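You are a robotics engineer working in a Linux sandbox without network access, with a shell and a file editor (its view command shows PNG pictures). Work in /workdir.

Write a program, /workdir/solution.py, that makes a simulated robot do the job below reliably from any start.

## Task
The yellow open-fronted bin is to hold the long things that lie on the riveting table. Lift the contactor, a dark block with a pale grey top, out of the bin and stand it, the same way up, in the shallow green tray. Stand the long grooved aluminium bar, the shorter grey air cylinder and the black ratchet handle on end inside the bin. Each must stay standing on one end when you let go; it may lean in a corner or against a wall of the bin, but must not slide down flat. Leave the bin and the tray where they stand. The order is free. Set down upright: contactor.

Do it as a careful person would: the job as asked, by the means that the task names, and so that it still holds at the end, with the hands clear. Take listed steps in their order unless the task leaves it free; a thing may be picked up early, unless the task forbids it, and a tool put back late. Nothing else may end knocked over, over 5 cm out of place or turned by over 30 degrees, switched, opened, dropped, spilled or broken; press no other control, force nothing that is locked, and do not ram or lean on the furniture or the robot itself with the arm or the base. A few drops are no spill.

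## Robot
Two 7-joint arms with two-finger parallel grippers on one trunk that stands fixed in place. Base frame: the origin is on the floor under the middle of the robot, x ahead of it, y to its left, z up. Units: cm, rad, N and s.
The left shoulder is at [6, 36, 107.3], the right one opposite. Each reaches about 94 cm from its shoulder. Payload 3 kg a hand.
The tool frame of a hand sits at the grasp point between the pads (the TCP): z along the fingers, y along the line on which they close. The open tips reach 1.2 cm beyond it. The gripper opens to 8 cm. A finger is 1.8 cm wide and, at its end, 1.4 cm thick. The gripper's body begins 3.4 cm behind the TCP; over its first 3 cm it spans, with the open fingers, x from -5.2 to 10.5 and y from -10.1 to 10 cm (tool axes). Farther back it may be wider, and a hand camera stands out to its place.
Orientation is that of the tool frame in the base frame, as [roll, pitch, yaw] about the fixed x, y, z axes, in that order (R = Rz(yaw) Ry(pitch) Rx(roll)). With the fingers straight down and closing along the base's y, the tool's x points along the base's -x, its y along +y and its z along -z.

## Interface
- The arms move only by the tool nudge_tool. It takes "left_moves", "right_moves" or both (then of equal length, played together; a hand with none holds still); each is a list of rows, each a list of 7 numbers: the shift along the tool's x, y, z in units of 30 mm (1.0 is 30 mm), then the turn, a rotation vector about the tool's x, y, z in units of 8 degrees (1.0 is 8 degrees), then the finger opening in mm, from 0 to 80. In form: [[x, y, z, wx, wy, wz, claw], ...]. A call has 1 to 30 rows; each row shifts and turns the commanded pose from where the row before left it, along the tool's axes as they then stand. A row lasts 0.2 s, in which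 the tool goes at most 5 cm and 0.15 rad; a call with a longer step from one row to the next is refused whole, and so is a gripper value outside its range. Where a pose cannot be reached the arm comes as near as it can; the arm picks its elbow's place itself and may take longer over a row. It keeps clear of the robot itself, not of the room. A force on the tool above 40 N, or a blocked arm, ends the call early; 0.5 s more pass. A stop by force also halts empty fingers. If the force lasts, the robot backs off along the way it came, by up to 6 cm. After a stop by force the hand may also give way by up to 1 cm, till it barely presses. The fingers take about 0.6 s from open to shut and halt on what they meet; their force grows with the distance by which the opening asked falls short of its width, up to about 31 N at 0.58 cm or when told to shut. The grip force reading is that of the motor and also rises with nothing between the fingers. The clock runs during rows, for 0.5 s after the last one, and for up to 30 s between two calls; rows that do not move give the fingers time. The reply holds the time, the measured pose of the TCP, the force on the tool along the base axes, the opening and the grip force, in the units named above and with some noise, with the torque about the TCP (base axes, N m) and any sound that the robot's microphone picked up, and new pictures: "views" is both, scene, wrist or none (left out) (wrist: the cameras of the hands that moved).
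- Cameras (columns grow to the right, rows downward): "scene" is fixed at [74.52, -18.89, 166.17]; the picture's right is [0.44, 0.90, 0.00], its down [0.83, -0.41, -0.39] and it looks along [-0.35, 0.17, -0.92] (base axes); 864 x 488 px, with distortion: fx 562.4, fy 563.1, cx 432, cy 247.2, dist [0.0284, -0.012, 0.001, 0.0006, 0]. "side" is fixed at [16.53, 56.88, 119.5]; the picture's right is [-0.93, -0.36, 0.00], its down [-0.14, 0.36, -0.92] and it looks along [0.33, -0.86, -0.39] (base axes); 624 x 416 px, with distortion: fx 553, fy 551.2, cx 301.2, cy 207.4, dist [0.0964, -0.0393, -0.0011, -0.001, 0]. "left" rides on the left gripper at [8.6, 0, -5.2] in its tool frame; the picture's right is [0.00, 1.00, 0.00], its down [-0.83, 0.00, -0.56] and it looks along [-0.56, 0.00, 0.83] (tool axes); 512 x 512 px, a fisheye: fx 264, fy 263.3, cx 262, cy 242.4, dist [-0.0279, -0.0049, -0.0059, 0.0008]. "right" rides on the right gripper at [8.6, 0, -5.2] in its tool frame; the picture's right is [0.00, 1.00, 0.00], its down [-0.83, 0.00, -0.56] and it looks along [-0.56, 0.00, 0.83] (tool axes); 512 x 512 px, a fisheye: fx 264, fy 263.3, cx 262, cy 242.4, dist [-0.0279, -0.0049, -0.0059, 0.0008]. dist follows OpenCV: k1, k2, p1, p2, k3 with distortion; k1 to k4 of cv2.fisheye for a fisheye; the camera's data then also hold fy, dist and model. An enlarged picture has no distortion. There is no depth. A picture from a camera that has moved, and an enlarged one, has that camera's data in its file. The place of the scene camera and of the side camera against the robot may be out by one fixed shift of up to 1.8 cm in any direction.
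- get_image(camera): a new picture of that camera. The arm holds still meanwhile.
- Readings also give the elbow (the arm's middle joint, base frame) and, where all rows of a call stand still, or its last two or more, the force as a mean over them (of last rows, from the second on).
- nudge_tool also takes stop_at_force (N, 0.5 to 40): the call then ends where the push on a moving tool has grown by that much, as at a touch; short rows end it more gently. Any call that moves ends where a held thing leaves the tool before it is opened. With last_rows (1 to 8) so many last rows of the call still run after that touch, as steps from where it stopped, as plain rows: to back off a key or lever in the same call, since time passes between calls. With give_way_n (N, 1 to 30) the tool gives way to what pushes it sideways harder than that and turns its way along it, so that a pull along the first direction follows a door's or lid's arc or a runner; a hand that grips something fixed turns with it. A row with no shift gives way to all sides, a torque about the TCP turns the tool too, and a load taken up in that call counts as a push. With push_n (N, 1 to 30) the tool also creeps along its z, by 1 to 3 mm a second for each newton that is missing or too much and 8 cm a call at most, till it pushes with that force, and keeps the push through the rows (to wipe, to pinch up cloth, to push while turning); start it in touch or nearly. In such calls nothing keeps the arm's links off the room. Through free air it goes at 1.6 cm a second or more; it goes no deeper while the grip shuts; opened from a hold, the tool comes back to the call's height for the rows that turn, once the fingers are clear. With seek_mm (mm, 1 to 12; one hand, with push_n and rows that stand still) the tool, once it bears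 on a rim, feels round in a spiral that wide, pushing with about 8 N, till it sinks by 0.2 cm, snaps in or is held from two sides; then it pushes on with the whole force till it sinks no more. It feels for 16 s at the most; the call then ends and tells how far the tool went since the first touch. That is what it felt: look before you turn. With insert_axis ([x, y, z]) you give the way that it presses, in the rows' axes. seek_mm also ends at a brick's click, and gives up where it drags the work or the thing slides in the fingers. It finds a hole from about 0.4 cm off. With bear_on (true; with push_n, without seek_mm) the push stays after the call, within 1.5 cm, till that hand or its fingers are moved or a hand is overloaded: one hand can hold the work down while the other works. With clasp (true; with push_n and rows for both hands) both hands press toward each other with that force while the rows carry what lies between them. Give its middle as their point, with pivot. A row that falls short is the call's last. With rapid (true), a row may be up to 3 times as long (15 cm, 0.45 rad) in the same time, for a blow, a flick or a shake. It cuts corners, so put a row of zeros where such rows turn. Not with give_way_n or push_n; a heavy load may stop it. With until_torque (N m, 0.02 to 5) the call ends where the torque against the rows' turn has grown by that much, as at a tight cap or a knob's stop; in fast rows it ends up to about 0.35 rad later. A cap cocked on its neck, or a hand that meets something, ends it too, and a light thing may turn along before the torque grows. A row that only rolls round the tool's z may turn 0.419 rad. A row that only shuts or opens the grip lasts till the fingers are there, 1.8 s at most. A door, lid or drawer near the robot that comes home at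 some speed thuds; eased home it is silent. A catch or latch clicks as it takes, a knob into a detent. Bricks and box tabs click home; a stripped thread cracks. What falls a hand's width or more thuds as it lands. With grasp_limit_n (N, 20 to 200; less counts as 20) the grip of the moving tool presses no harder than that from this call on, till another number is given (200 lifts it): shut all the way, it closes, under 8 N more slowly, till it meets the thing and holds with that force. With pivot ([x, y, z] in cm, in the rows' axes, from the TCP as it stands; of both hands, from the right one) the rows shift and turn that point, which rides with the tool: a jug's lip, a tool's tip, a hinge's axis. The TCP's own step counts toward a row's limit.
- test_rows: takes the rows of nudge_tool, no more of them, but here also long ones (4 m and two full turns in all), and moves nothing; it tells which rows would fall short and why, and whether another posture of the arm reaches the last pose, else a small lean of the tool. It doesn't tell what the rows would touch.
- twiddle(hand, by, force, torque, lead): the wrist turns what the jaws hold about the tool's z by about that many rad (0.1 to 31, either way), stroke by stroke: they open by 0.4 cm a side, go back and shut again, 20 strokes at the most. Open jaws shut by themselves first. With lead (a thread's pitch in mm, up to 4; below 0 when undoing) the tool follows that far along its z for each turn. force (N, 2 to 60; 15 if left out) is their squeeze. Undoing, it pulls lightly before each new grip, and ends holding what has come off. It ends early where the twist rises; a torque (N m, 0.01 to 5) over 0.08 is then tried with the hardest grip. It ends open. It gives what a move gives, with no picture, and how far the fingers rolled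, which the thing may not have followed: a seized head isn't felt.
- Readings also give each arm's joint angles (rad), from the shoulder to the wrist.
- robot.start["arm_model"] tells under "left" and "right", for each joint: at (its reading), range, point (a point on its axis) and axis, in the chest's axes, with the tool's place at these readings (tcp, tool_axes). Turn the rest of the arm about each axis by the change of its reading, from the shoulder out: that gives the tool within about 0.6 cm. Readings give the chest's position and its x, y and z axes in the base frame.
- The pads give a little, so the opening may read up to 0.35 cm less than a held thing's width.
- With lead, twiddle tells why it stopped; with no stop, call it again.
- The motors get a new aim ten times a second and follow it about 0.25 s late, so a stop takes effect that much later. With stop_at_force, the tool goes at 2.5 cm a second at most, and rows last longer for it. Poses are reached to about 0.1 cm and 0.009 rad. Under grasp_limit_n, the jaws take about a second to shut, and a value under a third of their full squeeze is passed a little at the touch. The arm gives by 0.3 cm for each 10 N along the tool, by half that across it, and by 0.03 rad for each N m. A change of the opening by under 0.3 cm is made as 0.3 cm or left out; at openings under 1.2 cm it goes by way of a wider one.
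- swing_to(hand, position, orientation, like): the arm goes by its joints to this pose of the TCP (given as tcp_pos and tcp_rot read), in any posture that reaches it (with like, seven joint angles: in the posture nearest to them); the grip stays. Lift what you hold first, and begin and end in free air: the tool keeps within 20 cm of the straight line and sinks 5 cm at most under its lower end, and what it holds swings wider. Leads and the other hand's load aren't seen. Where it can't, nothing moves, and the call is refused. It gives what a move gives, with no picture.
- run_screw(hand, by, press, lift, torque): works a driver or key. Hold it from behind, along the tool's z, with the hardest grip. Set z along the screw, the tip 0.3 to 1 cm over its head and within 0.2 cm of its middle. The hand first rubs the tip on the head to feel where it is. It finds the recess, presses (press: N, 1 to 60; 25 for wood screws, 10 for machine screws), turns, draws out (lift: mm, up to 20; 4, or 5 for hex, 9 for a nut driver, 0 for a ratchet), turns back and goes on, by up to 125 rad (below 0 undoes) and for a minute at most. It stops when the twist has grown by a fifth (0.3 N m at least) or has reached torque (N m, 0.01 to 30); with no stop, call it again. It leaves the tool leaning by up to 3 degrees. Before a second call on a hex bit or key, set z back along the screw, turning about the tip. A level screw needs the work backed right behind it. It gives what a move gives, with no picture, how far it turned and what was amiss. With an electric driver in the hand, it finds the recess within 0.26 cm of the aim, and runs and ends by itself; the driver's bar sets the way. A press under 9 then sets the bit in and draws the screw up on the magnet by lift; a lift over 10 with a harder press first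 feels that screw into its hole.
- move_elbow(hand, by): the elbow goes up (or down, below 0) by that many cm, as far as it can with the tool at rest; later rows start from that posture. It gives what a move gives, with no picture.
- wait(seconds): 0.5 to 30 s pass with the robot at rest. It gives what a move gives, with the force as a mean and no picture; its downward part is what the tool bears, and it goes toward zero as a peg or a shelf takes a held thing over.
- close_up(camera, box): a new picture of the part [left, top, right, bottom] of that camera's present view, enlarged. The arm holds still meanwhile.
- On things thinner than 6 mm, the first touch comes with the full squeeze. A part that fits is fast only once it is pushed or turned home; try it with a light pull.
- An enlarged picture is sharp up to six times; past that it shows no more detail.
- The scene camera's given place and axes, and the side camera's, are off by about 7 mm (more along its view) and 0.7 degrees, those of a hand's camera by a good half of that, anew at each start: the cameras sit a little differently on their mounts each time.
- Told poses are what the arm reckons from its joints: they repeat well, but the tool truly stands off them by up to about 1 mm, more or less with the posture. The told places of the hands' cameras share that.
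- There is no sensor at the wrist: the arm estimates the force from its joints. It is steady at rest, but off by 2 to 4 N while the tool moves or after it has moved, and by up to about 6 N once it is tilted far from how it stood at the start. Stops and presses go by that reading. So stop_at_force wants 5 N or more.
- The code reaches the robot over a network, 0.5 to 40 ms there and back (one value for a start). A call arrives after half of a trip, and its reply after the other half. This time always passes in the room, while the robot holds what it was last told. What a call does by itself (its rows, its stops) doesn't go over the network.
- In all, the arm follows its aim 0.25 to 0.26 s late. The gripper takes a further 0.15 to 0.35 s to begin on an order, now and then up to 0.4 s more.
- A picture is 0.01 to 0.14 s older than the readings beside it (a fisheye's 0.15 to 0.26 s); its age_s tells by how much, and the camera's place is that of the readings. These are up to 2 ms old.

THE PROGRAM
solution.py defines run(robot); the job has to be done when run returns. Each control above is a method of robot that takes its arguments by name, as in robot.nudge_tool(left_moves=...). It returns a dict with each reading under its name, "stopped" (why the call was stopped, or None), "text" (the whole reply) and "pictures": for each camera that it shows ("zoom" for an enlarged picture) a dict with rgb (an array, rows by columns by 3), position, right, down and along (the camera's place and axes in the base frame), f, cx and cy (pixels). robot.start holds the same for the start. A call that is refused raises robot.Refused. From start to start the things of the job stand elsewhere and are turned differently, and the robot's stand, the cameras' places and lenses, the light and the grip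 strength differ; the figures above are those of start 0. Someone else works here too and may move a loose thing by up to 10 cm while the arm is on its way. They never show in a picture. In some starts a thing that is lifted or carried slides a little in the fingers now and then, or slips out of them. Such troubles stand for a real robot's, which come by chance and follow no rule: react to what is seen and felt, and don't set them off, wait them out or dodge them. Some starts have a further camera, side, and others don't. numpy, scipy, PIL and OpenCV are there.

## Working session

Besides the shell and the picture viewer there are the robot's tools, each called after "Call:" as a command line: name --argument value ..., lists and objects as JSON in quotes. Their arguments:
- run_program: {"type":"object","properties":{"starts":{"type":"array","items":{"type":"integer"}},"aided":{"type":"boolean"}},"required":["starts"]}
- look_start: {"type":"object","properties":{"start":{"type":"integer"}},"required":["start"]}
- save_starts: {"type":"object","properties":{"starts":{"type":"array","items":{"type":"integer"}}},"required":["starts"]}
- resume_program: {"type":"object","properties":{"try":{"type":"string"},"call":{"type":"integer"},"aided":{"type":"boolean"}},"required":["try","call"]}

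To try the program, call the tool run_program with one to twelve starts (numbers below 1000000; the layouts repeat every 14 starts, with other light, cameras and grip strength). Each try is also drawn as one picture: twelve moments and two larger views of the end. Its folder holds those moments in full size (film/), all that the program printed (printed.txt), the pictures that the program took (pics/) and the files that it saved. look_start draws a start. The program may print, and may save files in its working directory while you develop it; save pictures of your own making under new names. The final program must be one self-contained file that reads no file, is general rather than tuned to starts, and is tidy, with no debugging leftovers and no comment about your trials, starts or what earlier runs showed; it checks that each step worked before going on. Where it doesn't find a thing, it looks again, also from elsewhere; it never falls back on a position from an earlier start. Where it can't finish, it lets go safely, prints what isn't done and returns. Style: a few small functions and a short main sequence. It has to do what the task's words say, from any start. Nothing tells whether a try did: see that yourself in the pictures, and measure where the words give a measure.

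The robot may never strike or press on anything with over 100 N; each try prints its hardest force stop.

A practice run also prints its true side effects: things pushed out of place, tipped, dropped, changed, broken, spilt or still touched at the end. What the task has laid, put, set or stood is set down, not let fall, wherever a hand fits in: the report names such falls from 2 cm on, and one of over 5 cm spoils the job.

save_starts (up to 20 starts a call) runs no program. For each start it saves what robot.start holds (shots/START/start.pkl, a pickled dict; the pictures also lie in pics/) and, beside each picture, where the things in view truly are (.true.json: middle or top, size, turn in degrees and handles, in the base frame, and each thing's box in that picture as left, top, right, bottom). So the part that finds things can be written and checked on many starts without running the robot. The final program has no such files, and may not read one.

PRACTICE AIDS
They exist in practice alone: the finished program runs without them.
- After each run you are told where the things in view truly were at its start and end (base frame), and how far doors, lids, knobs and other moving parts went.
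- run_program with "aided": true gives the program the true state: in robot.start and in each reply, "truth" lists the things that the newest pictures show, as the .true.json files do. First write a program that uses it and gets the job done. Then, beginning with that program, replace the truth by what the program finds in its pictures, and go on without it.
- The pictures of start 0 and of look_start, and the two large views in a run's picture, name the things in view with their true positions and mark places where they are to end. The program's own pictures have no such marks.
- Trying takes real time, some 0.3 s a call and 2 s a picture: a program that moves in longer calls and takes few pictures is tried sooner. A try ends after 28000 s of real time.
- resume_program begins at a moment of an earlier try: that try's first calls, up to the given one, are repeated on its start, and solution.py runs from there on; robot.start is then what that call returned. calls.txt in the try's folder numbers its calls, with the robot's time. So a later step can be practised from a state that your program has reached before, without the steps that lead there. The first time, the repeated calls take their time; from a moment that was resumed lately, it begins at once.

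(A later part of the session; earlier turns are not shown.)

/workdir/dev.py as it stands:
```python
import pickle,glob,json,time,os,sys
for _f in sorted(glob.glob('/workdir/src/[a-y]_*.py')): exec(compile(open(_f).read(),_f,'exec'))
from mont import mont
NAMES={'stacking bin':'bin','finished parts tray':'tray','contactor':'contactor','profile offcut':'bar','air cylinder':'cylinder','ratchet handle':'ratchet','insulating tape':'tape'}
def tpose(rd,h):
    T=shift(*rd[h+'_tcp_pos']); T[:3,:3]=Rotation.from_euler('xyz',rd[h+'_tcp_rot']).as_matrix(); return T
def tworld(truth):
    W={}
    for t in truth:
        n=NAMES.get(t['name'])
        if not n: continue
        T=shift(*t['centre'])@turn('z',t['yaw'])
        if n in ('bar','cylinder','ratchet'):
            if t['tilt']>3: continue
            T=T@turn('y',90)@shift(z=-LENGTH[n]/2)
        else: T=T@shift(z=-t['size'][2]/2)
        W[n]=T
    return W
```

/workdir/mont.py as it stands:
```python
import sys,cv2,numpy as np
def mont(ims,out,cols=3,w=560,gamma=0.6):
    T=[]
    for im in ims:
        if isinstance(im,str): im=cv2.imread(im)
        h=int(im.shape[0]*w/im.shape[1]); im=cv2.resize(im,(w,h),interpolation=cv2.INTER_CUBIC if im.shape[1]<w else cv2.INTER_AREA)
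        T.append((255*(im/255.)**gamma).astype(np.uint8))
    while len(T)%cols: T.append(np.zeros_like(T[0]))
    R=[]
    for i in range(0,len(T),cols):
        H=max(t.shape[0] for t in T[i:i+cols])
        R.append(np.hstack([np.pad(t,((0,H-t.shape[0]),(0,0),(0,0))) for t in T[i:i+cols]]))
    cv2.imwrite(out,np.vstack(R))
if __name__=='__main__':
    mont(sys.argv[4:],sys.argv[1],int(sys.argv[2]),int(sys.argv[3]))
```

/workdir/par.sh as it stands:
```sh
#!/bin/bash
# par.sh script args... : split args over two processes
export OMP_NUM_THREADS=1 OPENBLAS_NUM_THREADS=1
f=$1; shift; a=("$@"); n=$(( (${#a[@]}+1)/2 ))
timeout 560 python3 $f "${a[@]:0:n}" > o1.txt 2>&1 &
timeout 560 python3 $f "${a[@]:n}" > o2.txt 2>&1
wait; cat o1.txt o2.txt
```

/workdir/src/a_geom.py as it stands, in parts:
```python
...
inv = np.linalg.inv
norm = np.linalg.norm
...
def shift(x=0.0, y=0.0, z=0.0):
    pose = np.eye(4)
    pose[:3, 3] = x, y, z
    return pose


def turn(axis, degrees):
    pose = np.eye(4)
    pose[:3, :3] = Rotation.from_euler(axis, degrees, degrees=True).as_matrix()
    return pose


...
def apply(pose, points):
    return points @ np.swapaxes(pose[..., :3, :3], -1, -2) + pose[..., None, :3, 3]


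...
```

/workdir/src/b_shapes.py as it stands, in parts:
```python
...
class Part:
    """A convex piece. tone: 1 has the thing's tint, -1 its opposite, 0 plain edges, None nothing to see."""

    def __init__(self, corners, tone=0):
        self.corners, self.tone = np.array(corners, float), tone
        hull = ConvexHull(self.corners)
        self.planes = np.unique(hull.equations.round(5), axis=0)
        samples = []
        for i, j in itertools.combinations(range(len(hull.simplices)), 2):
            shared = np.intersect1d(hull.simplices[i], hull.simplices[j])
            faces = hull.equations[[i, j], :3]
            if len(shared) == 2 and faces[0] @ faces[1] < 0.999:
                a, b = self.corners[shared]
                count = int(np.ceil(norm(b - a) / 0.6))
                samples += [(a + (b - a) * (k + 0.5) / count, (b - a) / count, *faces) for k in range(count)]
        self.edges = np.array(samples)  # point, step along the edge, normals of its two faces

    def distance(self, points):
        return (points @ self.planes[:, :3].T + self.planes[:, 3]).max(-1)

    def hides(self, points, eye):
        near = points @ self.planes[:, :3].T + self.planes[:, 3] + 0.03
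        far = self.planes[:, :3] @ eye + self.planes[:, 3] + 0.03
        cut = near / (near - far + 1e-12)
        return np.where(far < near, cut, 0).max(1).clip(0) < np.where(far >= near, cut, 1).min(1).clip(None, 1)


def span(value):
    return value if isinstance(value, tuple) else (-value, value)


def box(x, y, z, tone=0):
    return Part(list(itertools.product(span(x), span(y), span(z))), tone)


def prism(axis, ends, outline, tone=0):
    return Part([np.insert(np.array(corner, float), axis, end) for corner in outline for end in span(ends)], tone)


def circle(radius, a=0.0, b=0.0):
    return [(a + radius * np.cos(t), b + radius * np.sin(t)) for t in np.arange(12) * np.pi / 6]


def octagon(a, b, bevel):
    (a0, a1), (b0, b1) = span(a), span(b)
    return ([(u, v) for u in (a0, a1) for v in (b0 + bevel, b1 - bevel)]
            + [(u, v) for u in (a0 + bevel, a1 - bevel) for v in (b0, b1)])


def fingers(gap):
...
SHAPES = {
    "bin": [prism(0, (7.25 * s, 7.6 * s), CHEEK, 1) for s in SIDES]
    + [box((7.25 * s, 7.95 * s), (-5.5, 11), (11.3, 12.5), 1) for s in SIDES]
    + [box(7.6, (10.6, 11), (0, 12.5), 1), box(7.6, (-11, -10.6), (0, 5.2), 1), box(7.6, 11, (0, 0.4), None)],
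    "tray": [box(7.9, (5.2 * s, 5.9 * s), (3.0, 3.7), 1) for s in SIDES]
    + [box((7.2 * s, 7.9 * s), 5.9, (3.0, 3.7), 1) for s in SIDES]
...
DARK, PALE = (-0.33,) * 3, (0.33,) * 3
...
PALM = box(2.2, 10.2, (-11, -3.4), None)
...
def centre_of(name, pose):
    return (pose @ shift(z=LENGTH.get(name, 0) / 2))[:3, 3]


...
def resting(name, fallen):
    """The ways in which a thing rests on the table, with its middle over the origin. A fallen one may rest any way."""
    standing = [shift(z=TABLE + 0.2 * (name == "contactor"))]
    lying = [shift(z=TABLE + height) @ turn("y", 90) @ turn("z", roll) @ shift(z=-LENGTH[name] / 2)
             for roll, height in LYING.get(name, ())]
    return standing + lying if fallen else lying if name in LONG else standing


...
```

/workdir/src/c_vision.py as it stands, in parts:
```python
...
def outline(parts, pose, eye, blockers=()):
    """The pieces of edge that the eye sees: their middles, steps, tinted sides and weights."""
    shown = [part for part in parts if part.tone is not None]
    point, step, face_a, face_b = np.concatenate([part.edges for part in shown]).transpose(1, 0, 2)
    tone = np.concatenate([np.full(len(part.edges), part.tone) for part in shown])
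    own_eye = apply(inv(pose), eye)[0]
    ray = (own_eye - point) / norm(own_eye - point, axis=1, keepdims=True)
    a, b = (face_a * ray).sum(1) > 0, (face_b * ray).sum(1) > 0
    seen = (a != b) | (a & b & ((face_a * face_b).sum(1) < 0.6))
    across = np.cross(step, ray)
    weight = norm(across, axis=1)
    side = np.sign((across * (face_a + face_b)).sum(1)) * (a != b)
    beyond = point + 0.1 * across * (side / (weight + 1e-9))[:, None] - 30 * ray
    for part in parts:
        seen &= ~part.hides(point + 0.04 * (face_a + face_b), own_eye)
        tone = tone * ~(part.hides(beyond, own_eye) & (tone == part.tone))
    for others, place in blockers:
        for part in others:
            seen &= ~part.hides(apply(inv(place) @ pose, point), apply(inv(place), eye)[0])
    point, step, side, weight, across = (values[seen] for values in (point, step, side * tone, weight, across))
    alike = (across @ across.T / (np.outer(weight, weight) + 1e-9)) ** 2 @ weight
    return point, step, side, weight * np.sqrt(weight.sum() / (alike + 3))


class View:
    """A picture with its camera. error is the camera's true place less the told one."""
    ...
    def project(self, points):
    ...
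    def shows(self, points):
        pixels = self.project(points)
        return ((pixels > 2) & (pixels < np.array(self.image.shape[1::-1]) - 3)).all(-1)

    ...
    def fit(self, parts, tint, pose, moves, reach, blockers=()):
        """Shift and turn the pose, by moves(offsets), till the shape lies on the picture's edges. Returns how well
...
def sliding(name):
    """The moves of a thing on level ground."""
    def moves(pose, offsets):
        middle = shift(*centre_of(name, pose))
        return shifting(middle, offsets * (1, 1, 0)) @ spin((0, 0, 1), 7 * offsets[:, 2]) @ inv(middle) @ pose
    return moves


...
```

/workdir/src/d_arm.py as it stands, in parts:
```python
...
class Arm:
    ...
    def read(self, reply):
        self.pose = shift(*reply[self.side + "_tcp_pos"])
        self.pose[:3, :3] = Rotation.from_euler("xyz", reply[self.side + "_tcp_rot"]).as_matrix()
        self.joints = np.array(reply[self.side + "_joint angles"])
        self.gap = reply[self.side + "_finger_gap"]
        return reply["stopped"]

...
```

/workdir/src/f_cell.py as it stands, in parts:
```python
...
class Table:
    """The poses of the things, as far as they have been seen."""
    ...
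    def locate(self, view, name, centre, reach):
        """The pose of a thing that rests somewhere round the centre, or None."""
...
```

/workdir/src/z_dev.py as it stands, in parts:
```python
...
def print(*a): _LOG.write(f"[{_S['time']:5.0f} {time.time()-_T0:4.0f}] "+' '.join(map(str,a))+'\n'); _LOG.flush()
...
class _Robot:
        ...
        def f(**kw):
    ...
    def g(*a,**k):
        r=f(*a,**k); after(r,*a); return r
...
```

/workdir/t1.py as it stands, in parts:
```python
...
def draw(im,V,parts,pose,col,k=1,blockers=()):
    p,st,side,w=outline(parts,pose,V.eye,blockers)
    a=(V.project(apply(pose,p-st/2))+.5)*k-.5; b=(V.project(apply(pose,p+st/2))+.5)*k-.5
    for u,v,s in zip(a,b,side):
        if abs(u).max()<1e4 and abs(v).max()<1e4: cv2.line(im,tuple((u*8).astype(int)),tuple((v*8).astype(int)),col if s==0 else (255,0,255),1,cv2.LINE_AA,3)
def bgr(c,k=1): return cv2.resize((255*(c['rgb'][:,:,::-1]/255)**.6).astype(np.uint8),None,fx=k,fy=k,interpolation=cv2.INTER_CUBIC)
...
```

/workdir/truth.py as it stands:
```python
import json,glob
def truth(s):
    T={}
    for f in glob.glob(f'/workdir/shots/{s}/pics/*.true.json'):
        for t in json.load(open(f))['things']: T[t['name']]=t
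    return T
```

Call:
run_program --starts '[14,17,7,10]' --aided true

```text
start 14: the program ran to its end; ended at 365 s after 137 calls; force stops 0; side effects: none; picture: runs/015_start14/film.png
truly, at the start (base frame, cm): contactor middle [68.4, 0.5, 79.0], turned -135.0 degrees; done tray top [57.3, -26.3, 75.3], turned -63.0 degrees; air cylinder middle [37.8, -17.1, 76.3], turned 151.0 degrees; profile offcut middle [56.0, 10.0, 76.5], turned -135.0 degrees; ratchet handle middle [41.1, -10.7, 76.1], turned -49.0 degrees; finished parts tray middle [57.3, -26.3, 76.8], turned -63.0 degrees; spin riveter air valve middle [64.1, -46.2, 81.1], turned to 0.0 degrees (shut 0.0, open 90.0); stacking bin middle [69.8, -0.9, 81.2], turned -135.0 degrees; insulating tape middle [81.8, 11.1, 75.9], turned -135.0 degrees
truly, at the end (base frame, cm): contactor middle [57.2, -26.6, 78.9], turned 146.0 degrees; done tray top [57.3, -26.3, 75.3], turned -63.0 degrees; air cylinder middle [65.7, 3.1, 81.4], turned -135.0 degrees; bin top [69.8, -0.9, 75.4], turned -135.0 degrees; profile offcut middle [76.1, -2.7, 84.3], turned -24.0 degrees; ratchet handle middle [69.0, -4.7, 83.2], turned -23.0 degrees; spin riveter air valve middle [64.1, -46.2, 81.1], turned to 0.0 degrees (shut 0.0, open 90.0)
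truly, parts that move: spin riveter air valve turns from 0 (shut) to 90 (open) degrees: 0 at the start, 0 to 0 on the way, 0 at the end; spin riveter peening head slides from 0 (shut) to 60 (open) mm: 0 at the start, 0 to 0 on the way, 0 at the end; spin riveter loading slide slides from 0 (shut) to 140 (open) mm: 0 at the start, 0 to 0 on the way, 0 at the end

start 17: the program ran to its end; ended at 311 s after 118 calls; force stops 0; side effects: none; picture: runs/015_start17/film.png
truly, at the start (base frame, cm): contactor middle [56.1, 11.8, 79.0], turned -45.0 degrees; done tray top [76.4, 6.4, 75.3], turned -140.0 degrees; air cylinder middle [78.1, -17.8, 76.3], turned 44.0 degrees; bin top [57.5, 13.2, 75.4], turned -45.0 degrees; profile offcut middle [43.4, 4.4, 76.5], turned 146.0 degrees; ratchet handle middle [67.6, -11.8, 76.1], turned -127.0 degrees; stacking bin middle [57.5, 13.2, 81.2], turned -45.0 degrees; insulating tape middle [45.5, 25.2, 75.9], turned -45.0 degrees; finished parts tray middle [76.4, 6.4, 76.8], turned -140.0 degrees
truly, at the end (base frame, cm): contactor middle [76.3, 6.7, 78.9], turned -80.0 degrees; done tray top [76.4, 6.4, 75.3], turned -140.0 degrees; air cylinder middle [53.5, 9.0, 81.4], turned -46.0 degrees; bin top [57.5, 13.2, 75.4], turned -45.0 degrees; profile offcut middle [63.8, 14.9, 84.3], turned -8.0 degrees; ratchet handle middle [56.9, 16.9, 83.2], turned -9.0 degrees; insulating tape middle [45.5, 25.2, 75.9], turned -45.0 degrees
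truly, parts that move: spin riveter air valve turns from 0 (shut) to 90 (open) degrees: 0 at the start, 0 to 0 on the way, 0 at the end; spin riveter peening head slides from 0 (shut) to 60 (open) mm: 0 at the start, 0 to 0 on the way, 0 at the end; spin riveter loading slide slides from 0 (shut) to 140 (open) mm: 0 at the start, 0 to 0 on the way, 0 at the end

start 7: the program ran to its end; ended at 190 s after 29 calls; force stops 0; side effects: contactor was dropped, not set down; contactor was let fall 7 cm into its place; picture: runs/015_start7/film.png
truly, at the start (base frame, cm): contactor middle [67.1, 6.3, 79.0], turned -135.0 degrees; done tray top [53.7, -16.4, 75.3], turned 47.0 degrees; air cylinder middle [31.0, -8.4, 76.3], turned 115.0 degrees; bin top [68.5, 4.9, 75.4], turned -135.0 degrees; profile offcut middle [50.9, 13.4, 76.5], turned -122.0 degrees; ratchet handle middle [41.0, -0.5, 76.1], turned 111.0 degrees; finished parts tray middle [53.7, -16.4, 76.8], turned 47.0 degrees; spin riveter air valve middle [64.1, -39.1, 81.1], turned to 0.0 degrees (shut 0.0, open 90.0); stacking bin middle [68.5, 4.9, 81.2], turned -135.0 degrees; insulating tape middle [80.5, 16.9, 75.9], turned -135.0 degrees
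truly, at the end (base frame, cm): contactor middle [67.0, 6.2, 79.0], turned -143.0 degrees; done tray top [53.7, -16.4, 75.3], turned 47.0 degrees; air cylinder middle [31.0, -8.4, 76.3], turned 115.0 degrees; bin top [68.6, 4.8, 75.4], turned -135.0 degrees; profile offcut middle [50.9, 13.4, 76.5], turned -122.0 degrees; ratchet handle middle [41.0, -0.5, 76.1], turned 111.0 degrees; spin riveter air valve middle [64.1, -39.1, 81.1], turned to 0.0 degrees (shut 0.0, open 90.0)
truly, parts that move: spin riveter air valve turns from 0 (shut) to 90 (open) degrees: 0 at the start, 0 to 0 on the way, 0 at the end

start 10: the program ran to its end; ended at 603 s after 204 calls; force stops 0; side effects: none; picture: runs/015_start10/film.png
truly, at the start (base frame, cm): contactor middle [73.5, 5.7, 79.0], turned -135.0 degrees; done tray top [61.1, -21.4, 75.3], turned -158.0 degrees; air cylinder middle [48.1, -17.4, 76.3], turned 33.0 degrees; profile offcut middle [77.7, 27.4, 76.5], turned 139.0 degrees; ratchet handle middle [52.8, -4.5, 76.1], turned 47.0 degrees; finished parts tray middle [61.1, -21.4, 76.8], turned -158.0 degrees; stacking bin middle [75.0, 4.2, 81.2], turned -135.0 degrees; spin riveter air valve middle [71.2, -39.1, 81.1], turned to 0.0 degrees (shut 0.0, open 90.0); insulating tape middle [87.0, 16.3, 75.9], turned -135.0 degrees
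truly, at the end (base frame, cm): contactor middle [61.5, -21.1, 78.9], turned 143.0 degrees; done tray top [61.1, -21.4, 75.3], turned -158.0 degrees; air cylinder middle [70.9, 8.7, 81.4], turned -135.0 degrees; bin top [75.0, 4.2, 75.4], turned -135.0 degrees; profile offcut middle [76.6, -1.6, 84.3], turned 51.0 degrees; ratchet handle middle [78.4, 5.6, 83.2], turned 52.0 degrees
truly, parts that move: spin riveter air valve turns from 0 (shut) to 90 (open) degrees: 0 at the start, 0 to 0 on the way, 0 at the end; spin riveter peening head slides from 0 (shut) to 60 (open) mm: 0 at the start, 0 to 0 on the way, 0 at the end; spin riveter loading slide slides from 0 (shut) to 140 (open) mm: 0 at the start, 0 to 0 on the way, 0 at the end
```

```bash
cd /workdir; cat > lg.sh <<'EOF'
#!/bin/bash
# short view of logs
for d in "$@"; do echo "== $d"; grep -v -E "locate (bin|tape|tray) ok|cal (left|right)|locate .* ok .* err\[-?0\.[0-3], -?0\.[0-3]" $d/log.txt | grep -v -E " p1 locate .* ok" | sed -E 's/^\[ *([0-9]+) +[0-9]+\] +/\1 /; s/ tilt(0|90)$//; s/yaw-?[0-9.]+$//' | cut -c1-150; done
EOF
chmod +x lg.sh; ./lg.sh runs/015_start14 runs/015_start17
```

```text
== runs/015_start14
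5 PLAN ('contactor', 'left', 'final', 0.2, [0.5, 0.6, 0.1, 1.4, -0.2, 1.1, -1.7])
47 picked gap 3.4 q [0.5, 0.8, 0.1, 1.5, -0.3, 0.8, -1.6]
47 way 23 top 17.0 at [26.9  9.2]
55 p6 held contactor  gap3.4 z16.8 err[-0.0, 0.0, -0.2] 
68 touch True -0.17
68 p7 held contactor  gap3.4 z0.1 err[0.0, 0.1, -0.2] 
75 p8 stands contactor True 1.0 err[0.0, 0.1, -0.0] 
75 PLAN ('bar', 'left', 'final', 1, [1.2, 0.1, -0.4, 2.2, -0.9, 1.1, -1.0])
95 picked gap 3.0 q [1.1, 0.7, -0.4, 2.1, -1.0, 0.7, -0.7]
95 way 37 top 17.0 at [-3.2  5.6]
106 p13 held bar 1.32 a0.3 s-0.3 | 1.34 a0.3 s-0.3 |  gap3.0 z17.0 err[0.0, -0.0, 0.0] yaw-9.6 tilt89
119 touch True 0.03
120 p14 held bar 1.41 a-0.0 s-0.0 | 1.46 a0.2 s-0.3 |  gap3.0 z0.4 err[0.1, -0.0, 0.0] 
126 p15 stands bar True 1.08 err[0.1, -0.1, -0.0] 
126 PLAN ('ratchet', 'left', 'RELAY', 0.0, [-0.3, 0.4, 1.3, 2.1, -0.4, 1.0, -2.8])
154 p16 locate ratchet ok 1.25/0.62 d32 err[0.3, -0.4, 0.0] 
160 p17 locate ratchet ok 1.15/0.62 d17 err[0.2, -0.4, 0.0] 
170 picked gap 2.59 q [0.2, 0.8, 0.7, 2.1, -0.9, 0.7, -2.5]
170 way 28 top 7.0 at [27.9 -6.2]
179 p20 held ratchet 1.24 a1.3 s-0.2 | 1.24 a1.2 s-0.2 |  gap2.59 z7.1 err[-0.1, 0.3, -0.0] 
188 touch True 0.01
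189 p21 held ratchet 1.33 a2.0 s-0.2 | 1.33 a1.9 s-0.2 |  gap2.59 z1.1 err[-0.1, 0.3, 0.0] 
196 p22 stands ratchet True 1.43 err[-0.1, 0.3, 0.0] 
196 PLAN ('ratchet', 'right', 'final', 0, [-0.0, 0.3, 1.0, 2.0, -0.8, 1.7, -0.5])
225 picked gap 1.18 q [0.2, 0.8, 0.7, 2.0, -1.1, 1.5, -0.2]
229 Starting the step again: the ratchet could not be set down in its place
236 PLAN ('ratchet', 'right', 'final', 2, [-0.1, 0.4, 1.2, 2.0, -0.8, 1.7, -0.5])
266 picked gap 2.3 q [0.2, 0.9, 0.8, 2.0, -1.1, 1.5, -0.2]
266 way 44 top 17.0 at [3.2 2. ]
278 p32 held ratchet 1.19 a-1.4 s-0.2 | 1.21 a-1.3 s-0.2 |  gap2.3 z17.0 err[0.1, -0.1, 0.2] 
290 touch True 0.16
291 p33 held ratchet 1.07 a0.0 s-0.1 | 1.10 a-0.1 s-0.1 |  gap2.3 z0.6 err[0.1, -0.1, 0.2] 
296 p34 stands ratchet True 0.72 err[0.1, -0.1, 0.0] 
296 PLAN ('cylinder', 'left', 'final', 0, [-0.3, 1.1, 1.7, 2.2, -1.9, 1.3, -1.5])
329 picked gap 2.7 q [-0.0, 1.2, 1.1, 2.1, -2.3, 1.1, -1.2]
329 way 41 top 17.0 at [ 0.  -5.8]
342 p39 held cylinder 0.94 a-0.9 s0.1 | 0.94 a-0.9 s0.1 |  gap2.7 z17.0 err[-0.0, 0.0, -0.1] yaw-51.4 tilt89
355 touch True 0.0
356 p40 held cylinder  gap2.7 z0.4 err[-0.0, 0.0, -0.1] yaw74.4 tilt89
360 p41 stands cylinder True 0.46 err[0.1, -0.1, -0.0] 
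365 p42 stands bar True 0.85 err[0.1, -0.1, -0.0] 
365 p42 stands contactor True 0.88 err[0.0, 0.1, -0.0] 
365 p42 stands cylinder True 0.72 err[0.1, -0.1, -0.0] 
365 p42 stands ratchet True 0.74 err[0.1, -0.1, 0.0] 
365 END
== runs/015_start17
4 PLAN ('contactor', 'left', 'final', 0.2, [0.7, 0.2, -0.3, 2.0, -0.0, 1.2, -0.3])
44 picked gap 3.4 q [0.7, 0.5, -0.2, 2.0, 0.1, 0.8, -0.4]
44 way 19 top 17.0 at [17.8  8.6]
51 p6 held contactor  gap3.4 z17.0 err[0.0, -0.1, -0.2] 
63 touch True -0.18
64 p7 held contactor  gap3.4 z0.1 err[0.0, -0.1, -0.2] 
70 p8 stands contactor True 0.92 err[0.0, -0.1, -0.0] 
70 PLAN ('bar', 'right', 'final', 0, [-0.0, 0.5, 1.3, 2.0, -1.2, 1.6, -0.8])
96 picked gap 3.0 q [0.3, 0.9, 0.9, 2.0, -1.5, 1.5, -0.5]
96 way 37 top 17.0 at [3.2 5.6]
107 p13 held bar 1.05 a1.9 s0.4 | 1.08 a1.9 s0.4 |  gap3.0 z17.0 err[-0.1, 0.1, 0.2] 
120 touch True 0.14
121 p14 held bar 1.23 a-0.3 s-0.2 | 1.29 a1.1 s0.4 |  gap3.0 z0.5 err[0.0, 0.0, 0.1] 
127 p15 stands bar True 0.96 err[0.0, 0.1, -0.0] 
127 PLAN ('ratchet', 'right', 'final', 0, [0.8, 0.2, -0.5, 2.2, 1.4, 0.5, 1.4])
154 p19 locate ratchet ok 1.10/0.00 d11 err[-0.3, -0.4, 0.0] 
154 picked gap 1.18 q [0.6, 0.7, -0.3, 2.0, 2.1, 0.6, 0.7]
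154 way 42 top 23.0 at [-3.2  2. ]
165 p20 held ratchet 1.13 a-1.9 s-0.2 | 1.15 a-2.2 s-0.2 |  gap1.18 z23.0 err[-0.0, 0.0, 0.2] 
180 touch True 0.12
181 p21 held ratchet 0.82 a-2.3 s-0.1 | 0.84 a-0.3 s-0.2 |  gap1.18 z0.5 err[0.1, 0.1, 0.2] 
187 p22 stands ratchet True 0.86 err[-0.0, -0.0, 0.0] 
187 PLAN ('cylinder', 'right', 'RELAY', 0.0, [0.1, 0.6, 0.1, 1.4, -0.1, 1.2, -0.5])
210 p23 locate cylinder ok 0.77/0.76 d32 err[-1.9, -2.0, 0.1] 
228 picked gap 2.7 q [0.2, 1.0, 0.1, 1.4, -0.1, 0.8, -0.5]
228 way 14 top 7.0 at [ 33.2 -12. ]
236 p27 locate tray NO 0.42/0.00 d33 err[0.3, 0.9] 
236 p27 held cylinder 0.86 a-2.0 s-0.0 | 0.91 a-2.2 s-0.0 |  gap2.7 z7.0 err[0.0, -0.0, 0.0] 
244 touch True -0.03
245 p28 held cylinder 0.96 a-0.2 s-0.2 | 0.98 a-0.1 s-0.2 |  gap2.7 z1.4 err[0.0, -0.0, -0.0] 
252 p29 stands cylinder True 0.95 err[0.0, -0.0, 0.1] 
252 PLAN ('cylinder', 'right', 'final', 0, [-0.2, 1.0, 1.3, 1.4, -1.5, 1.9, -0.9])
276 picked gap 2.7 q [-0.1, 1.3, 1.0, 1.3, -1.6, 1.7, -0.7]
276 way 29 top 17.0 at [-0.  -5.8]
286 p34 locate tray NO 0.46/0.44 d37 err[0.2, -0.2] 
286 p34 held cylinder 0.94 a0.5 s0.0 | 0.97 a1.0 s0.0 |  gap2.7 z17.1 err[-0.0, 0.1, -0.0] yaw-76.0 tilt89
300 touch True 0.07
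301 p35 locate tray NO 0.00/0.00 d31 err[-0.0, 0.3] 
301 p35 held cylinder  gap2.7 z0.5 err[-0.0, -0.0, -0.0] yaw-85.3 tilt89
306 p36 stands cylinder True 0.57 err[-0.0, 0.1, -0.0] 
311 p37 stands bar True 1.01 err[0.0, 0.1, -0.0] 
311 p37 stands ratchet True 0.36 err[-0.0, -0.0, 0.0] 
311 p37 stands cylinder True 0.77 err[-0.0, 0.1, -0.0] 
311 p37 stands contactor True 1.08 err[0.0, -0.1, -0.0] 
311 END
```

```bash
cd /workdir && ./lg.sh runs/015_start7; ./lg.sh runs/015_start10 | grep -v -E "held .*err\[-?0\.[0-2], -?0\.[0-2]|touch True|way "; tail -12 runs/015_start7/calls.txt | tr '\n' ';'
```

```text
== runs/015_start7
5 PLAN ('contactor', 'left', 'final', 0.2, [0.4, 0.4, 0.1, 1.7, -0.3, 1.0, -1.7])
46 p5 locate contactor ok 0.69/0.00 d13 err[-0.2, -1.0, -0.2] 
46 picked gap 3.4 q [0.4, 0.7, 0.1, 1.7, -0.4, 0.7, -1.6]
46 way 19 top 17.0 at [25.7  4.5]
49 stop: nudge_tool stopped in row 7 (left hand): the held thing left the tool; the comman [[67.34, 6.06, 92.72]]
50 Starting the step again: the contactor slipped out
58 p6 locate contactor ok 1.23/1.09 d91 err[0.9, -0.9, -0.5] 
58 PLAN None
90 p7 locate contactor ok 0.98/0.96 d29 err[0.1, -1.0, -0.5] 
90 PLAN None
126 PLAN None
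158 PLAN None
190 Not done: the contactor is not seen standing in its place
190 Not done: the bar is not seen standing in its place
190 Not done: the ratchet is not seen standing in its place
190 Not done: the cylinder is not seen standing in its place
190 END
== runs/015_start10
5 PLAN ('contactor', 'left', 'final', 0.2, [0.5, 0.6, 0.0, 1.4, -0.2, 1.1, -1.8])
32 Starting the step again: the contactor has to be taken another way
32 PLAN ('contactor', 'left', 'final', 0.0, [0.8, 0.6, -0.4, 1.4, 0.2, 1.1, -2.0])
55 picked gap 3.39 q [0.7, 0.9, -0.3, 1.4, 0.2, 0.8, -2.0]
84 p9 stands contactor True 1.17 err[-0.1, 0.2, -0.0] 
84 PLAN ('bar', 'left', 'RELAY', 0.0, [0.2, 0.6, -0.1, 1.4, 0.1, 1.2, -0.6])
135 picked gap 3.01 q [0.2, 0.9, -0.1, 1.4, 0.1, 0.8, -0.6]
149 p15 held bar 1.16 a0.5 s0.0 | 1.16 a0.5 s0.0 |  gap3.01 z1.5 err[-0.1, 0.3, 0.0] 
156 p16 stands bar True 1.3 err[-0.1, 0.3, -0.0] 
156 PLAN ('bar', 'left', 'final', 0.6, [0.6, 0.6, -0.8, 1.6, 1.1, 1.3, 1.3])
186 p18 locate bar ok 0.98/0.88 d20 err[-0.1, 0.7, 0.0] 
196 picked gap 3.01 q [0.4, 1.0, -0.6, 1.5, 1.4, 1.1, 1.0]
231 p23 stands bar True 1.03 err[0.1, -0.0, -0.0] 
231 PLAN ('cylinder', 'left', 'RELAY', 0.0, [0.7, 0.4, 0.3, 1.6, -0.1, 1.1, -1.6])
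256 p24 locate cylinder ok 0.77/0.66 d33 err[0.1, 0.5, 0.1] 
262 p25 locate cylinder ok 0.90/0.74 d18 err[0.0, 0.4, 0.1] 
267 p26 locate cylinder ok 0.92/0.90 d13 err[0.1, 0.5, 0.1] 
274 p27 locate cylinder ok 0.93/0.88 d12 err[-2.0, -1.0, 0.0] 
274 Starting the step again: the fingers hold the cylinder in the wrong place
281 PLAN ('cylinder', 'left', 'final', 0, [1.4, 0.5, -0.4, 1.6, -0.6, 1.2, -1.2])
294 p28 locate ratchet ok 1.21/0.59 d39 err[0.1, 0.5, 0.0] 
294 p28 locate cylinder ok 0.75/0.67 d36 err[0.1, 0.6, 0.1] 
294 Starting the step again: the cylinder has to be taken another way
294 PLAN ('cylinder', 'left', 'RELAY', 0.0, [0.6, 0.4, 0.3, 1.6, -0.2, 1.1, -1.5])
320 p29 locate cylinder ok 0.83/0.71 d33 err[0.2, 0.4, 0.1] 
339 p32 locate cylinder ok 0.90/0.81 d12 err[-2.1, -1.1, 0.0] 
339 Starting the step again: the fingers hold the cylinder in the wrong place
346 PLAN ('ratchet', 'right', 'RELAY', 0.0, [0.1, 0.1, 0.5, 2.1, -0.0, 0.9, -0.2])
387 picked gap 2.59 q [0.3, 0.6, 0.3, 2.2, -0.4, 0.4, 0.0]
412 p40 stands ratchet True 1.31 err[-0.0, 0.0, 0.1] 
412 PLAN ('ratchet', 'right', 'final', 2, [0.4, -0.0, 0.4, 2.4, -1.1, 0.7, -1.2])
437 picked gap 2.3 q [0.5, 0.6, 0.3, 2.2, -1.7, 0.8, -0.6]
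474 p48 stands ratchet True 0.78 err[0.3, -0.1, 0.0] 
474 PLAN ('cylinder', 'left', 'RELAY', 0.0, [1.4, 0.5, -0.6, 1.6, 0.3, 1.1, 1.3])
515 picked gap 2.69 q [1.3, 0.9, -0.4, 1.7, 0.5, 0.7, 1.2]
538 p55 stands cylinder True 0.84 err[-0.1, 0.2, 0.1] 
538 PLAN ('cylinder', 'right', 'final', 0, [0.4, 0.3, -0.0, 1.8, 0.7, 1.4, 0.9])
566 picked gap 2.69 q [0.4, 0.8, 0.0, 1.8, 0.8, 1.1, 0.6]
597 p62 stands cylinder True 0.59 err[0.2, -0.1, -0.0] 
603 p63 stands ratchet True 0.73 err[0.3, -0.1, 0.0] 
603 p63 stands cylinder True 0.72 err[0.2, -0.1, -0.0] 
603 p63 stands contactor True 1.11 err[-0.1, 0.2, -0.0] 
603 p63 stands bar True 0.73 err[0.1, -0.0, -0.0] 
603 END
18 53.4 s nudge_tool;19 55.5 s swing_to;20 57.5 s swing_to;21 57.5 s get_image;22 90.5 s swing_to;23 90.5 s get_image;24 123.4 s swing_to;25 126.2 s swing_to;26 126.2 s get_image;27 158.4 s swing_to;28 158.4 s get_image;29 190.3 s swing_to;
```

```bash
cd /workdir && cat > rv.py <<'EOF'
from dev import *
from t1 import draw,bgr
def load(run):
    """wrist views of a run: pic number -> (View, rec)"""
    rec=pickle.load(open(f'runs/{run}/rec.pkl','rb')); files=sorted(f for f in glob.glob(f'runs/{run}/pics/*.png') if not f.split('/')[-1].startswith('000'))
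    out={}
    for r in rec:
        cam=dict(r['cam']); cam['rgb']=cv2.imread(files[r['pic']-1])[...,::-1].copy()
        out[r['pic']]=(View(cam,r['eye']-np.array(cam['position']),[(fingers(r['gap'])+[PALM],r['pose'])]),r)
    return out
def crop(im,V,pt,k,half):
    u,v=(V.project(np.array(pt))*k).astype(int); im=np.pad(im,((half,half),(half,half),(0,0))); return im[v:v+2*half,u:u+2*half]
EOF
cat > d2.py <<'EOF'
from rv import *
ims=[]
for run,pics in (('015_start10',(24,26,27)),('015_start17',(23,))):
    L=load(run)
    for p in pics:
        v,r=L[p]; t=r['truth']['cylinder']; best=None
        F=[v.fit(SHAPES['cylinder'],DARK,shift(*t['centre'][:2])@turn('z',t['yaw']+f)@rest,sliding('cylinder'),.5) for f in (0,180) for rest in resting('cylinder',False)]
        print(run,p,[round(f[0],2) for f in F]); P=max(F,key=lambda f:f[0])[1]
        d=norm(centre_of('cylinder',P)-v.eye); k=max(1,round(d/8)); 
        a=bgr(v.camera,k); b=a.copy(); draw(b,v,SHAPES['cylinder'],P,(0,0,255),k,v.blockers)
        ims+=[crop(x,v,centre_of('cylinder',P),k,300) for x in (a,b)]
mont(ims,'m.png',4,340,1)
EOF
python3 d2.py
```

```text
015_start10 24 [np.float64(0.77), np.float64(0.62), np.float64(0.6), np.float64(0.31), np.float64(0.3), np.float64(0.32)]
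015_start10 26 [np.float64(0.92), np.float64(0.78), np.float64(0.82), np.float64(0.3), np.float64(0.26), np.float64(0.34)]
015_start10 27 [np.float64(0.86), np.float64(0.63), np.float64(0.75), np.float64(0.23), np.float64(0.38), np.float64(0.42)]
015_start17 23 [np.float64(0.77), np.float64(0.62), np.float64(0.59), np.float64(0.35), np.float64(0.35), np.float64(0.35)]
```

View /workdir/m.png

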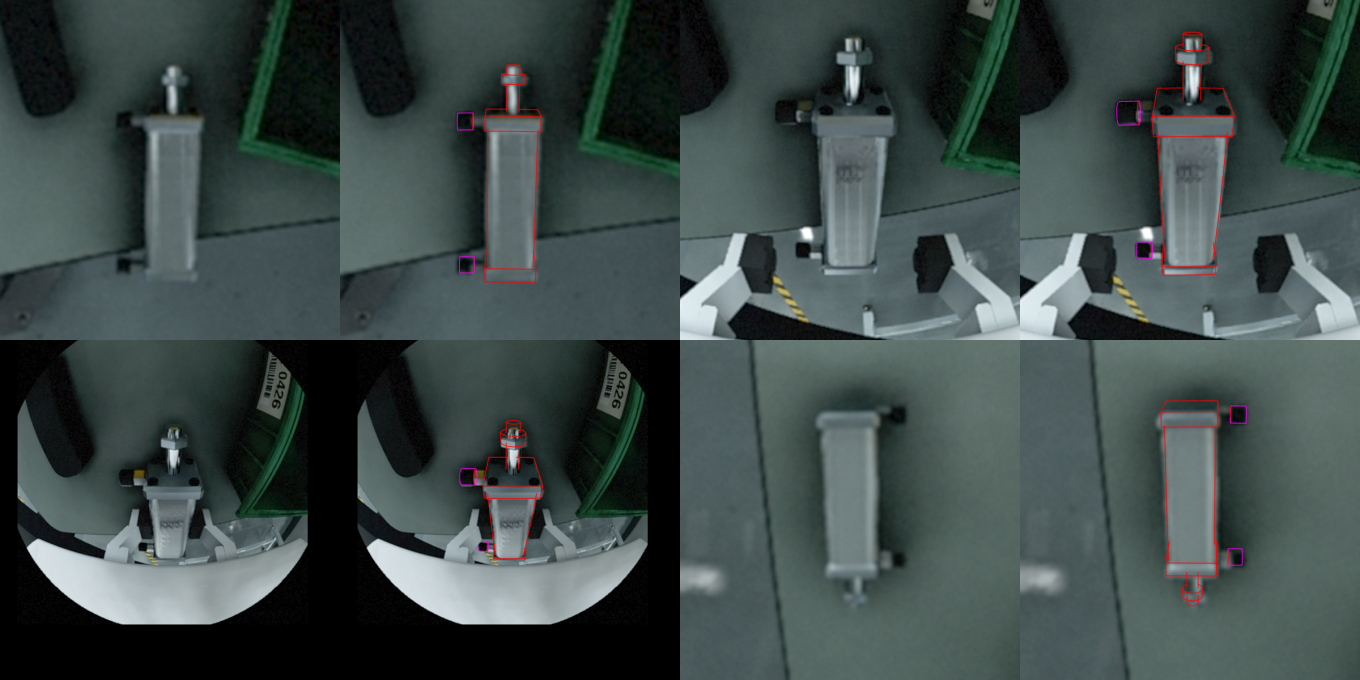

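```bash
cd /workdir && python3 - <<'EOF'
def sub(path, old, new):
    s=open(path).read(); assert s.count(old)==1,(path,old,s.count(old)); open(path,'w').write(s.replace(old,new))
B='src/b_shapes.py'
sub(B,'''0 plain edges, None nothing to see."""

    def __init__(self, corners, tone=0):
        self.corners, self.tone = np.array(corners, float), tone''','''0 plain edges, None nothing to see.
    weight: how much its edges count in a picture."""

    def __init__(self, corners, tone=0, weight=1):
        self.corners, self.tone, self.weight = np.array(corners, float), tone, weight''')
sub(B,'''def box(x, y, z, tone=0):
    return Part(list(itertools.product(span(x), span(y), span(z))), tone)''','''def box(x, y, z, *look):
    return Part(list(itertools.product(span(x), span(y), span(z))), *look)''')
sub(B,'''def prism(axis, ends, outline, tone=0):
    return Part([np.insert(np.array(corner, float), axis, end) for corner in outline for end in span(ends)], tone)''','''def prism(axis, ends, outline, *look):
    return Part([np.insert(np.array(corner, float), axis, end) for corner in outline for end in span(ends)], *look)''')
V='src/c_vision.py'
sub(V,'''    tone = np.concatenate([np.full(len(part.edges), part.tone) for part in shown])''','''    tone, stress = np.concatenate([np.tile((part.tone, part.weight), (len(part.edges), 1)) for part in shown]).T''')
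sub(V,'''    point, step, side, weight, across = (values[seen] for values in (point, step, side * tone, weight, across))''','''    point, step, side, weight, across, stress = (values[seen] for values in (point, step, side * tone, weight, across, stress))''')
sub(V,'''    return point, step, side, weight * np.sqrt(''','''    return point, step, side, stress * weight * np.sqrt(''')
EOF
cat > d3.py <<'EOF'
from rv import *
from truth import truth
def model(tb,tr,wr,wf):
    return [box(1.4,1.4,(0,.8),tb),prism(2,(.8,8.5),octagon(1.27,1.27,.25),tb),box(1.4,1.4,(8.5,9.3),tb),prism(2,(9.3,11.8),circle(.33),tr,wr),prism(2,(10.9,11.4),circle(.6),tr,wr)]+[prism(1,(2.05,2.85),circle(.47,0,z),1,wf) for z in (.45,8.8)]
C=[]
for run in ('011_start5','014_start19','015_start10','015_start14','015_start17'):
    for p,(v,r) in load(run).items():
        t=r['truth'].get('cylinder')
        if t and t['tilt']==0 and t['centre'][2]<76.6 and norm(np.array(t['centre'])-v.eye)<38 and v.shows(np.array(t['centre'])) and not PALM.hides(apply(inv(r['pose']),np.array([t['centre']])),apply(inv(r['pose']),v.eye)[0])[0]: C.append((f'{run[-3:]}p{p}',v,t))
for s in range(0,20,2):
    S=pickle.load(open(f'shots/{s}/start.pkl','rb')); v=View(S['pictures']['scene']); t=dict(truth(s)['air cylinder'])
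    p=Table(None,[]).locate(v,'cylinder',t['centre'],6); t['centre']=centre_of('cylinder',p); C.append((f's{s}',v,t))
print(len(C))
for a in sys.argv[1:]:
    M=model(*eval(a)); R=[]
    for k,v,t in C:
        G=[shift(*t['centre'][:2])@turn('z',t['yaw'])@rest for rest in resting('cylinder',False)]
        T=sorted(v.fit(M,DARK,g,sliding('cylinder'),.6)[0] for g in G)
        F=max(v.fit(M,DARK,g@shift(z=9.3)@turn('y',180),sliding('cylinder'),.6)[0] for g in G)
        R.append((T[-1],T[-1]-F,T[-1]-T[-2],k[0]=='s'))
    R=np.array(R)
    for m in (0,1):
        X=R[R[:,3]==m]; print(a,'scene' if m else 'wrist','true',np.sort(X[:,0])[:3].round(2),np.median(X[:,0]).round(2),'flip',np.sort(X[:,1])[:3].round(2),np.median(X[:,1]).round(2),'roll',np.sort(X[:,2])[:2].round(2),np.median(X[:,2]).round(2))
EOF
./par.sh d3.py 0,0,1,1 0,0,3,1.5 0,-1,3,1.5 -1,-1,1,1 -1,-1,3,2 -1,-1,2,2
```

```text
Traceback (most recent call last):
  File "/workdir/d3.py", line 7, in <module>
    for p,(v,r) in load(run).items():
                   ~~~~^^^^^
  File "/workdir/rv.py", line 5, in load
    rec=pickle.load(open(f'runs/{run}/rec.pkl','rb')); files=sorted(f for f in glob.glob(f'runs/{run}/pics/*.png') if not f.split('/')[-1].startswith('000'))
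                    ~~~~^^^^^^^^^^^^^^^^^^^^^^^^^^^^
FileNotFoundError: [Errno 2] No such file or directory: 'runs/014_start19/rec.pkl'
Traceback (most recent call last):
  File "/workdir/d3.py", line 7, in <module>
    for p,(v,r) in load(run).items():
                   ~~~~^^^^^
  File "/workdir/rv.py", line 5, in load
    rec=pickle.load(open(f'runs/{run}/rec.pkl','rb')); files=sorted(f for f in glob.glob(f'runs/{run}/pics/*.png') if not f.split('/')[-1].startswith('000'))
                    ~~~~^^^^^^^^^^^^^^^^^^^^^^^^^^^^
FileNotFoundError: [Errno 2] No such file or directory: 'runs/014_start19/rec.pkl'
```

```bash
cd /workdir && sed -i "s/'014_start19',//" d3.py && ./par.sh d3.py 0,0,1,1 0,0,3,1.5 0,-1,3,1.5 -1,-1,1,1 -1,-1,3,2 -1,-1,2,2
```

```text
81
0,0,1,1 wrist true [0.16 0.2  0.56] 0.87 flip [-0.09 -0.08 -0.06] 0.07 roll [0.02 0.03] 0.14
0,0,1,1 scene true [0.75 0.77 0.81] 0.87 flip [0.05 0.05 0.07] 0.09 roll [0.11 0.12] 0.16
0,0,3,1.5 wrist true [0.19 0.19 0.45] 0.78 flip [-0.19 -0.19 -0.08] 0.16 roll [0.02 0.02] 0.16
0,0,3,1.5 scene true [0.71 0.72 0.76] 0.79 flip [0.11 0.14 0.16] 0.2 roll [0.12 0.13] 0.17
0,-1,3,1.5 wrist true [0.11 0.19 0.44] 0.82 flip [-0.21 -0.16 -0.07] 0.28 roll [0.02 0.02] 0.14
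0,-1,3,1.5 scene true [0.77 0.78 0.78] 0.85 flip [0.28 0.29 0.31] 0.35 roll [0.1  0.11] 0.14
81
-1,-1,1,1 wrist true [0.11 0.17 0.38] 0.87 flip [-0.05 -0.05 -0.05] 0.09 roll [0.   0.01] 0.08
-1,-1,1,1 scene true [0.82 0.84 0.89] 0.95 flip [0.1  0.11 0.11] 0.13 roll [0.07 0.08] 0.11
-1,-1,3,2 wrist true [0.11 0.19 0.38] 0.84 flip [-0.12 -0.08 -0.05] 0.21 roll [0.01 0.01] 0.13
-1,-1,3,2 scene true [0.8  0.82 0.84] 0.88 flip [0.21 0.22 0.23] 0.27 roll [0.1  0.11] 0.15
-1,-1,2,2 wrist true [0.11 0.19 0.42] 0.84 flip [-0.1  -0.08 -0.06] 0.15 roll [0.01 0.01] 0.15
-1,-1,2,2 scene true [0.8  0.84 0.85] 0.91 flip [0.16 0.16 0.17] 0.2 roll [0.12 0.12] 0.17
```

```bash
cd /workdir && cat >> d3.py <<'EOF'
    print([(c[0],round(norm(np.array(c[2]['centre'])-c[1].eye)),*r[:2].round(2).tolist()) for c,r in zip(C,R) if r[1]<.15 or r[0]<.65])
EOF
./par.sh d3.py 0,-1,3,1.5 0,-1,3,2.2
```

```text
81
0,-1,3,1.5 wrist true [0.11 0.19 0.44] 0.82 flip [-0.21 -0.16 -0.07] 0.28 roll [0.02 0.02] 0.14
0,-1,3,1.5 scene true [0.77 0.78 0.78] 0.85 flip [0.28 0.29 0.31] 0.35 roll [0.1  0.11] 0.14
[('rt5p7', 35, 0.55, 0.22), ('rt5p8', 34, 0.55, 0.32), ('t10p7', 36, 0.11, -0.06), ('t10p8', 25, 0.19, -0.07), ('t10p9', 31, 0.57, 0.03), ('t10p27', 11, 0.7, -0.21), ('t10p32', 10, 0.69, -0.16), ('t10p34', 16, 0.85, 0.07), ('t10p35', 11, 0.72, 0.08), ('t10p37', 23, 0.69, -0.03), ('t10p38', 23, 0.62, 0.01), ('t10p39', 21, 0.58, -0.03), ('t10p40', 25, 0.64, 0.01), ('t10p43', 20, 0.76, 0.14), ('t10p50', 20, 0.55, 0.1), ('t10p55', 22, 0.67, 0.1), ('t14p21', 16, 0.44, 0.04), ('t14p38', 10, 0.74, 0.15), ('t17p19', 16, 0.65, 0.04), ('t17p23', 33, 0.62, 0.12)]
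81
0,-1,3,2.2 wrist true [0.13 0.22 0.44] 0.81 flip [-0.21 -0.16 -0.09] 0.24 roll [0.01 0.02] 0.19
0,-1,3,2.2 scene true [0.76 0.77 0.78] 0.85 flip [0.25 0.27 0.28] 0.32 roll [0.13 0.14] 0.2
[('rt5p7', 35, 0.56, 0.23), ('rt5p8', 34, 0.55, 0.29), ('t10p7', 36, 0.13, -0.03), ('t10p8', 25, 0.22, -0.09), ('t10p9', 31, 0.58, 0.02), ('t10p27', 11, 0.71, -0.21), ('t10p32', 10, 0.68, -0.16), ('t10p34', 16, 0.81, 0.05), ('t10p35', 11, 0.68, 0.02), ('t10p37', 23, 0.71, -0.05), ('t10p38', 23, 0.64, -0.02), ('t10p39', 21, 0.62, -0.03), ('t10p40', 25, 0.64, -0.01), ('t10p50', 20, 0.57, 0.09), ('t10p55', 22, 0.7, 0.08), ('t14p20', 19, 0.56, 0.13), ('t14p21', 16, 0.44, 0.06), ('t14p38', 10, 0.67, 0.12), ('t17p17', 24, 0.65, 0.16), ('t17p19', 16, 0.66, 0.03), ('t17p23', 33, 0.65, 0.13), ('t17p24', 19, 0.64, 0.13)]
```

```bash
cd /workdir && python3 - <<'EOF'
s=open('d3.py').read()
s=s.replace("def model(tb,tr,wr,wf):","def model(r,zt,n0,n1,rn,tr=-1,tn=-1,wr=3,wf=1.5,tb=0):").replace("prism(2,(9.3,11.8),circle(.33),tr,wr),prism(2,(10.9,11.4),circle(.6),tr,wr)","prism(2,(9.3,zt),circle(r),tr,wr),prism(2,(n0,n1),circle(rn),tn,wr)")
s=s[:s.index("    print([(c[0]")]
s=s.replace("print(len(C))","C=[c for c in C if c[0] not in('t10p7','t10p8')][::1]")
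s=s.replace("np.median(X[:,1]).round(2),'roll',np.sort(X[:,2])[:2].round(2),np.median(X[:,2]).round(2))","np.mean(X[:,1]).round(3),'mean',X[:,0].mean().round(3))")
open('d3.py','w').write(s)
EOF
./par.sh d3.py .33,11.8,10.9,11.4,.6 .25,11.8,10.9,11.4,.6 .3,11.7,10.7,11.2,.6 .3,11.95,11.1,11.5,.6 .3,11.8,10.8,11.3,.6,-1,0 .2,11.8,10.8,11.3,.55 .3,11.8,10.8,11.3,.6 .3,11.5,10.6,11.1,.6
```

```text
.33,11.8,10.9,11.4,.6 wrist true [0.44 0.55 0.55] 0.83 flip [-0.21 -0.16 -0.03] 0.246 mean 0.803
.33,11.8,10.9,11.4,.6 scene true [0.77 0.78 0.78] 0.85 flip [0.28 0.29 0.31] 0.345 mean 0.84
.25,11.8,10.9,11.4,.6 wrist true [0.49 0.55 0.56] 0.78 flip [-0.16 -0.12 -0.08] 0.208 mean 0.773
.25,11.8,10.9,11.4,.6 scene true [0.74 0.75 0.76] 0.76 flip [0.26 0.26 0.27] 0.297 mean 0.791
.3,11.7,10.7,11.2,.6 wrist true [0.46 0.55 0.56] 0.73 flip [-0.08 -0.06 -0.04] 0.177 mean 0.744
.3,11.7,10.7,11.2,.6 scene true [0.68 0.71 0.74] 0.76 flip [0.2  0.22 0.22] 0.265 mean 0.766
.3,11.95,11.1,11.5,.6 wrist true [0.46 0.5  0.52] 0.83 flip [-0.13 -0.08 -0.08] 0.256 mean 0.807
.3,11.95,11.1,11.5,.6 scene true [0.75 0.77 0.78] 0.81 flip [0.3  0.32 0.32] 0.347 mean 0.83
.3,11.8,10.8,11.3,.6,-1,0 wrist true [0.5  0.55 0.56] 0.81 flip [-0.07 -0.05 -0.04] 0.219 mean 0.809
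.3,11.8,10.8,11.3,.6,-1,0 scene true [0.74 0.74 0.77] 0.82 flip [0.25 0.25 0.26] 0.286 mean 0.814
.2,11.8,10.8,11.3,.55 wrist true [0.48 0.54 0.56] 0.74 flip [-0.24 -0.19 -0.17] 0.171 mean 0.743
.2,11.8,10.8,11.3,.55 scene true [0.7  0.71 0.72] 0.73 flip [0.2  0.21 0.23] 0.25 mean 0.75
.3,11.8,10.8,11.3,.6 wrist true [0.47 0.55 0.56] 0.81 flip [-0.05 -0.04 -0.02] 0.237 mean 0.793
.3,11.8,10.8,11.3,.6 scene true [0.75 0.76 0.77] 0.82 flip [0.27 0.28 0.29] 0.318 mean 0.813
.3,11.5,10.6,11.1,.6 wrist true [0.45 0.5  0.51] 0.67 flip [-0.13 -0.11 -0.07] 0.103 mean 0.69
.3,11.5,10.6,11.1,.6 scene true [0.59 0.65 0.67] 0.72 flip [0.12 0.13 0.14] 0.187 mean 0.702
```

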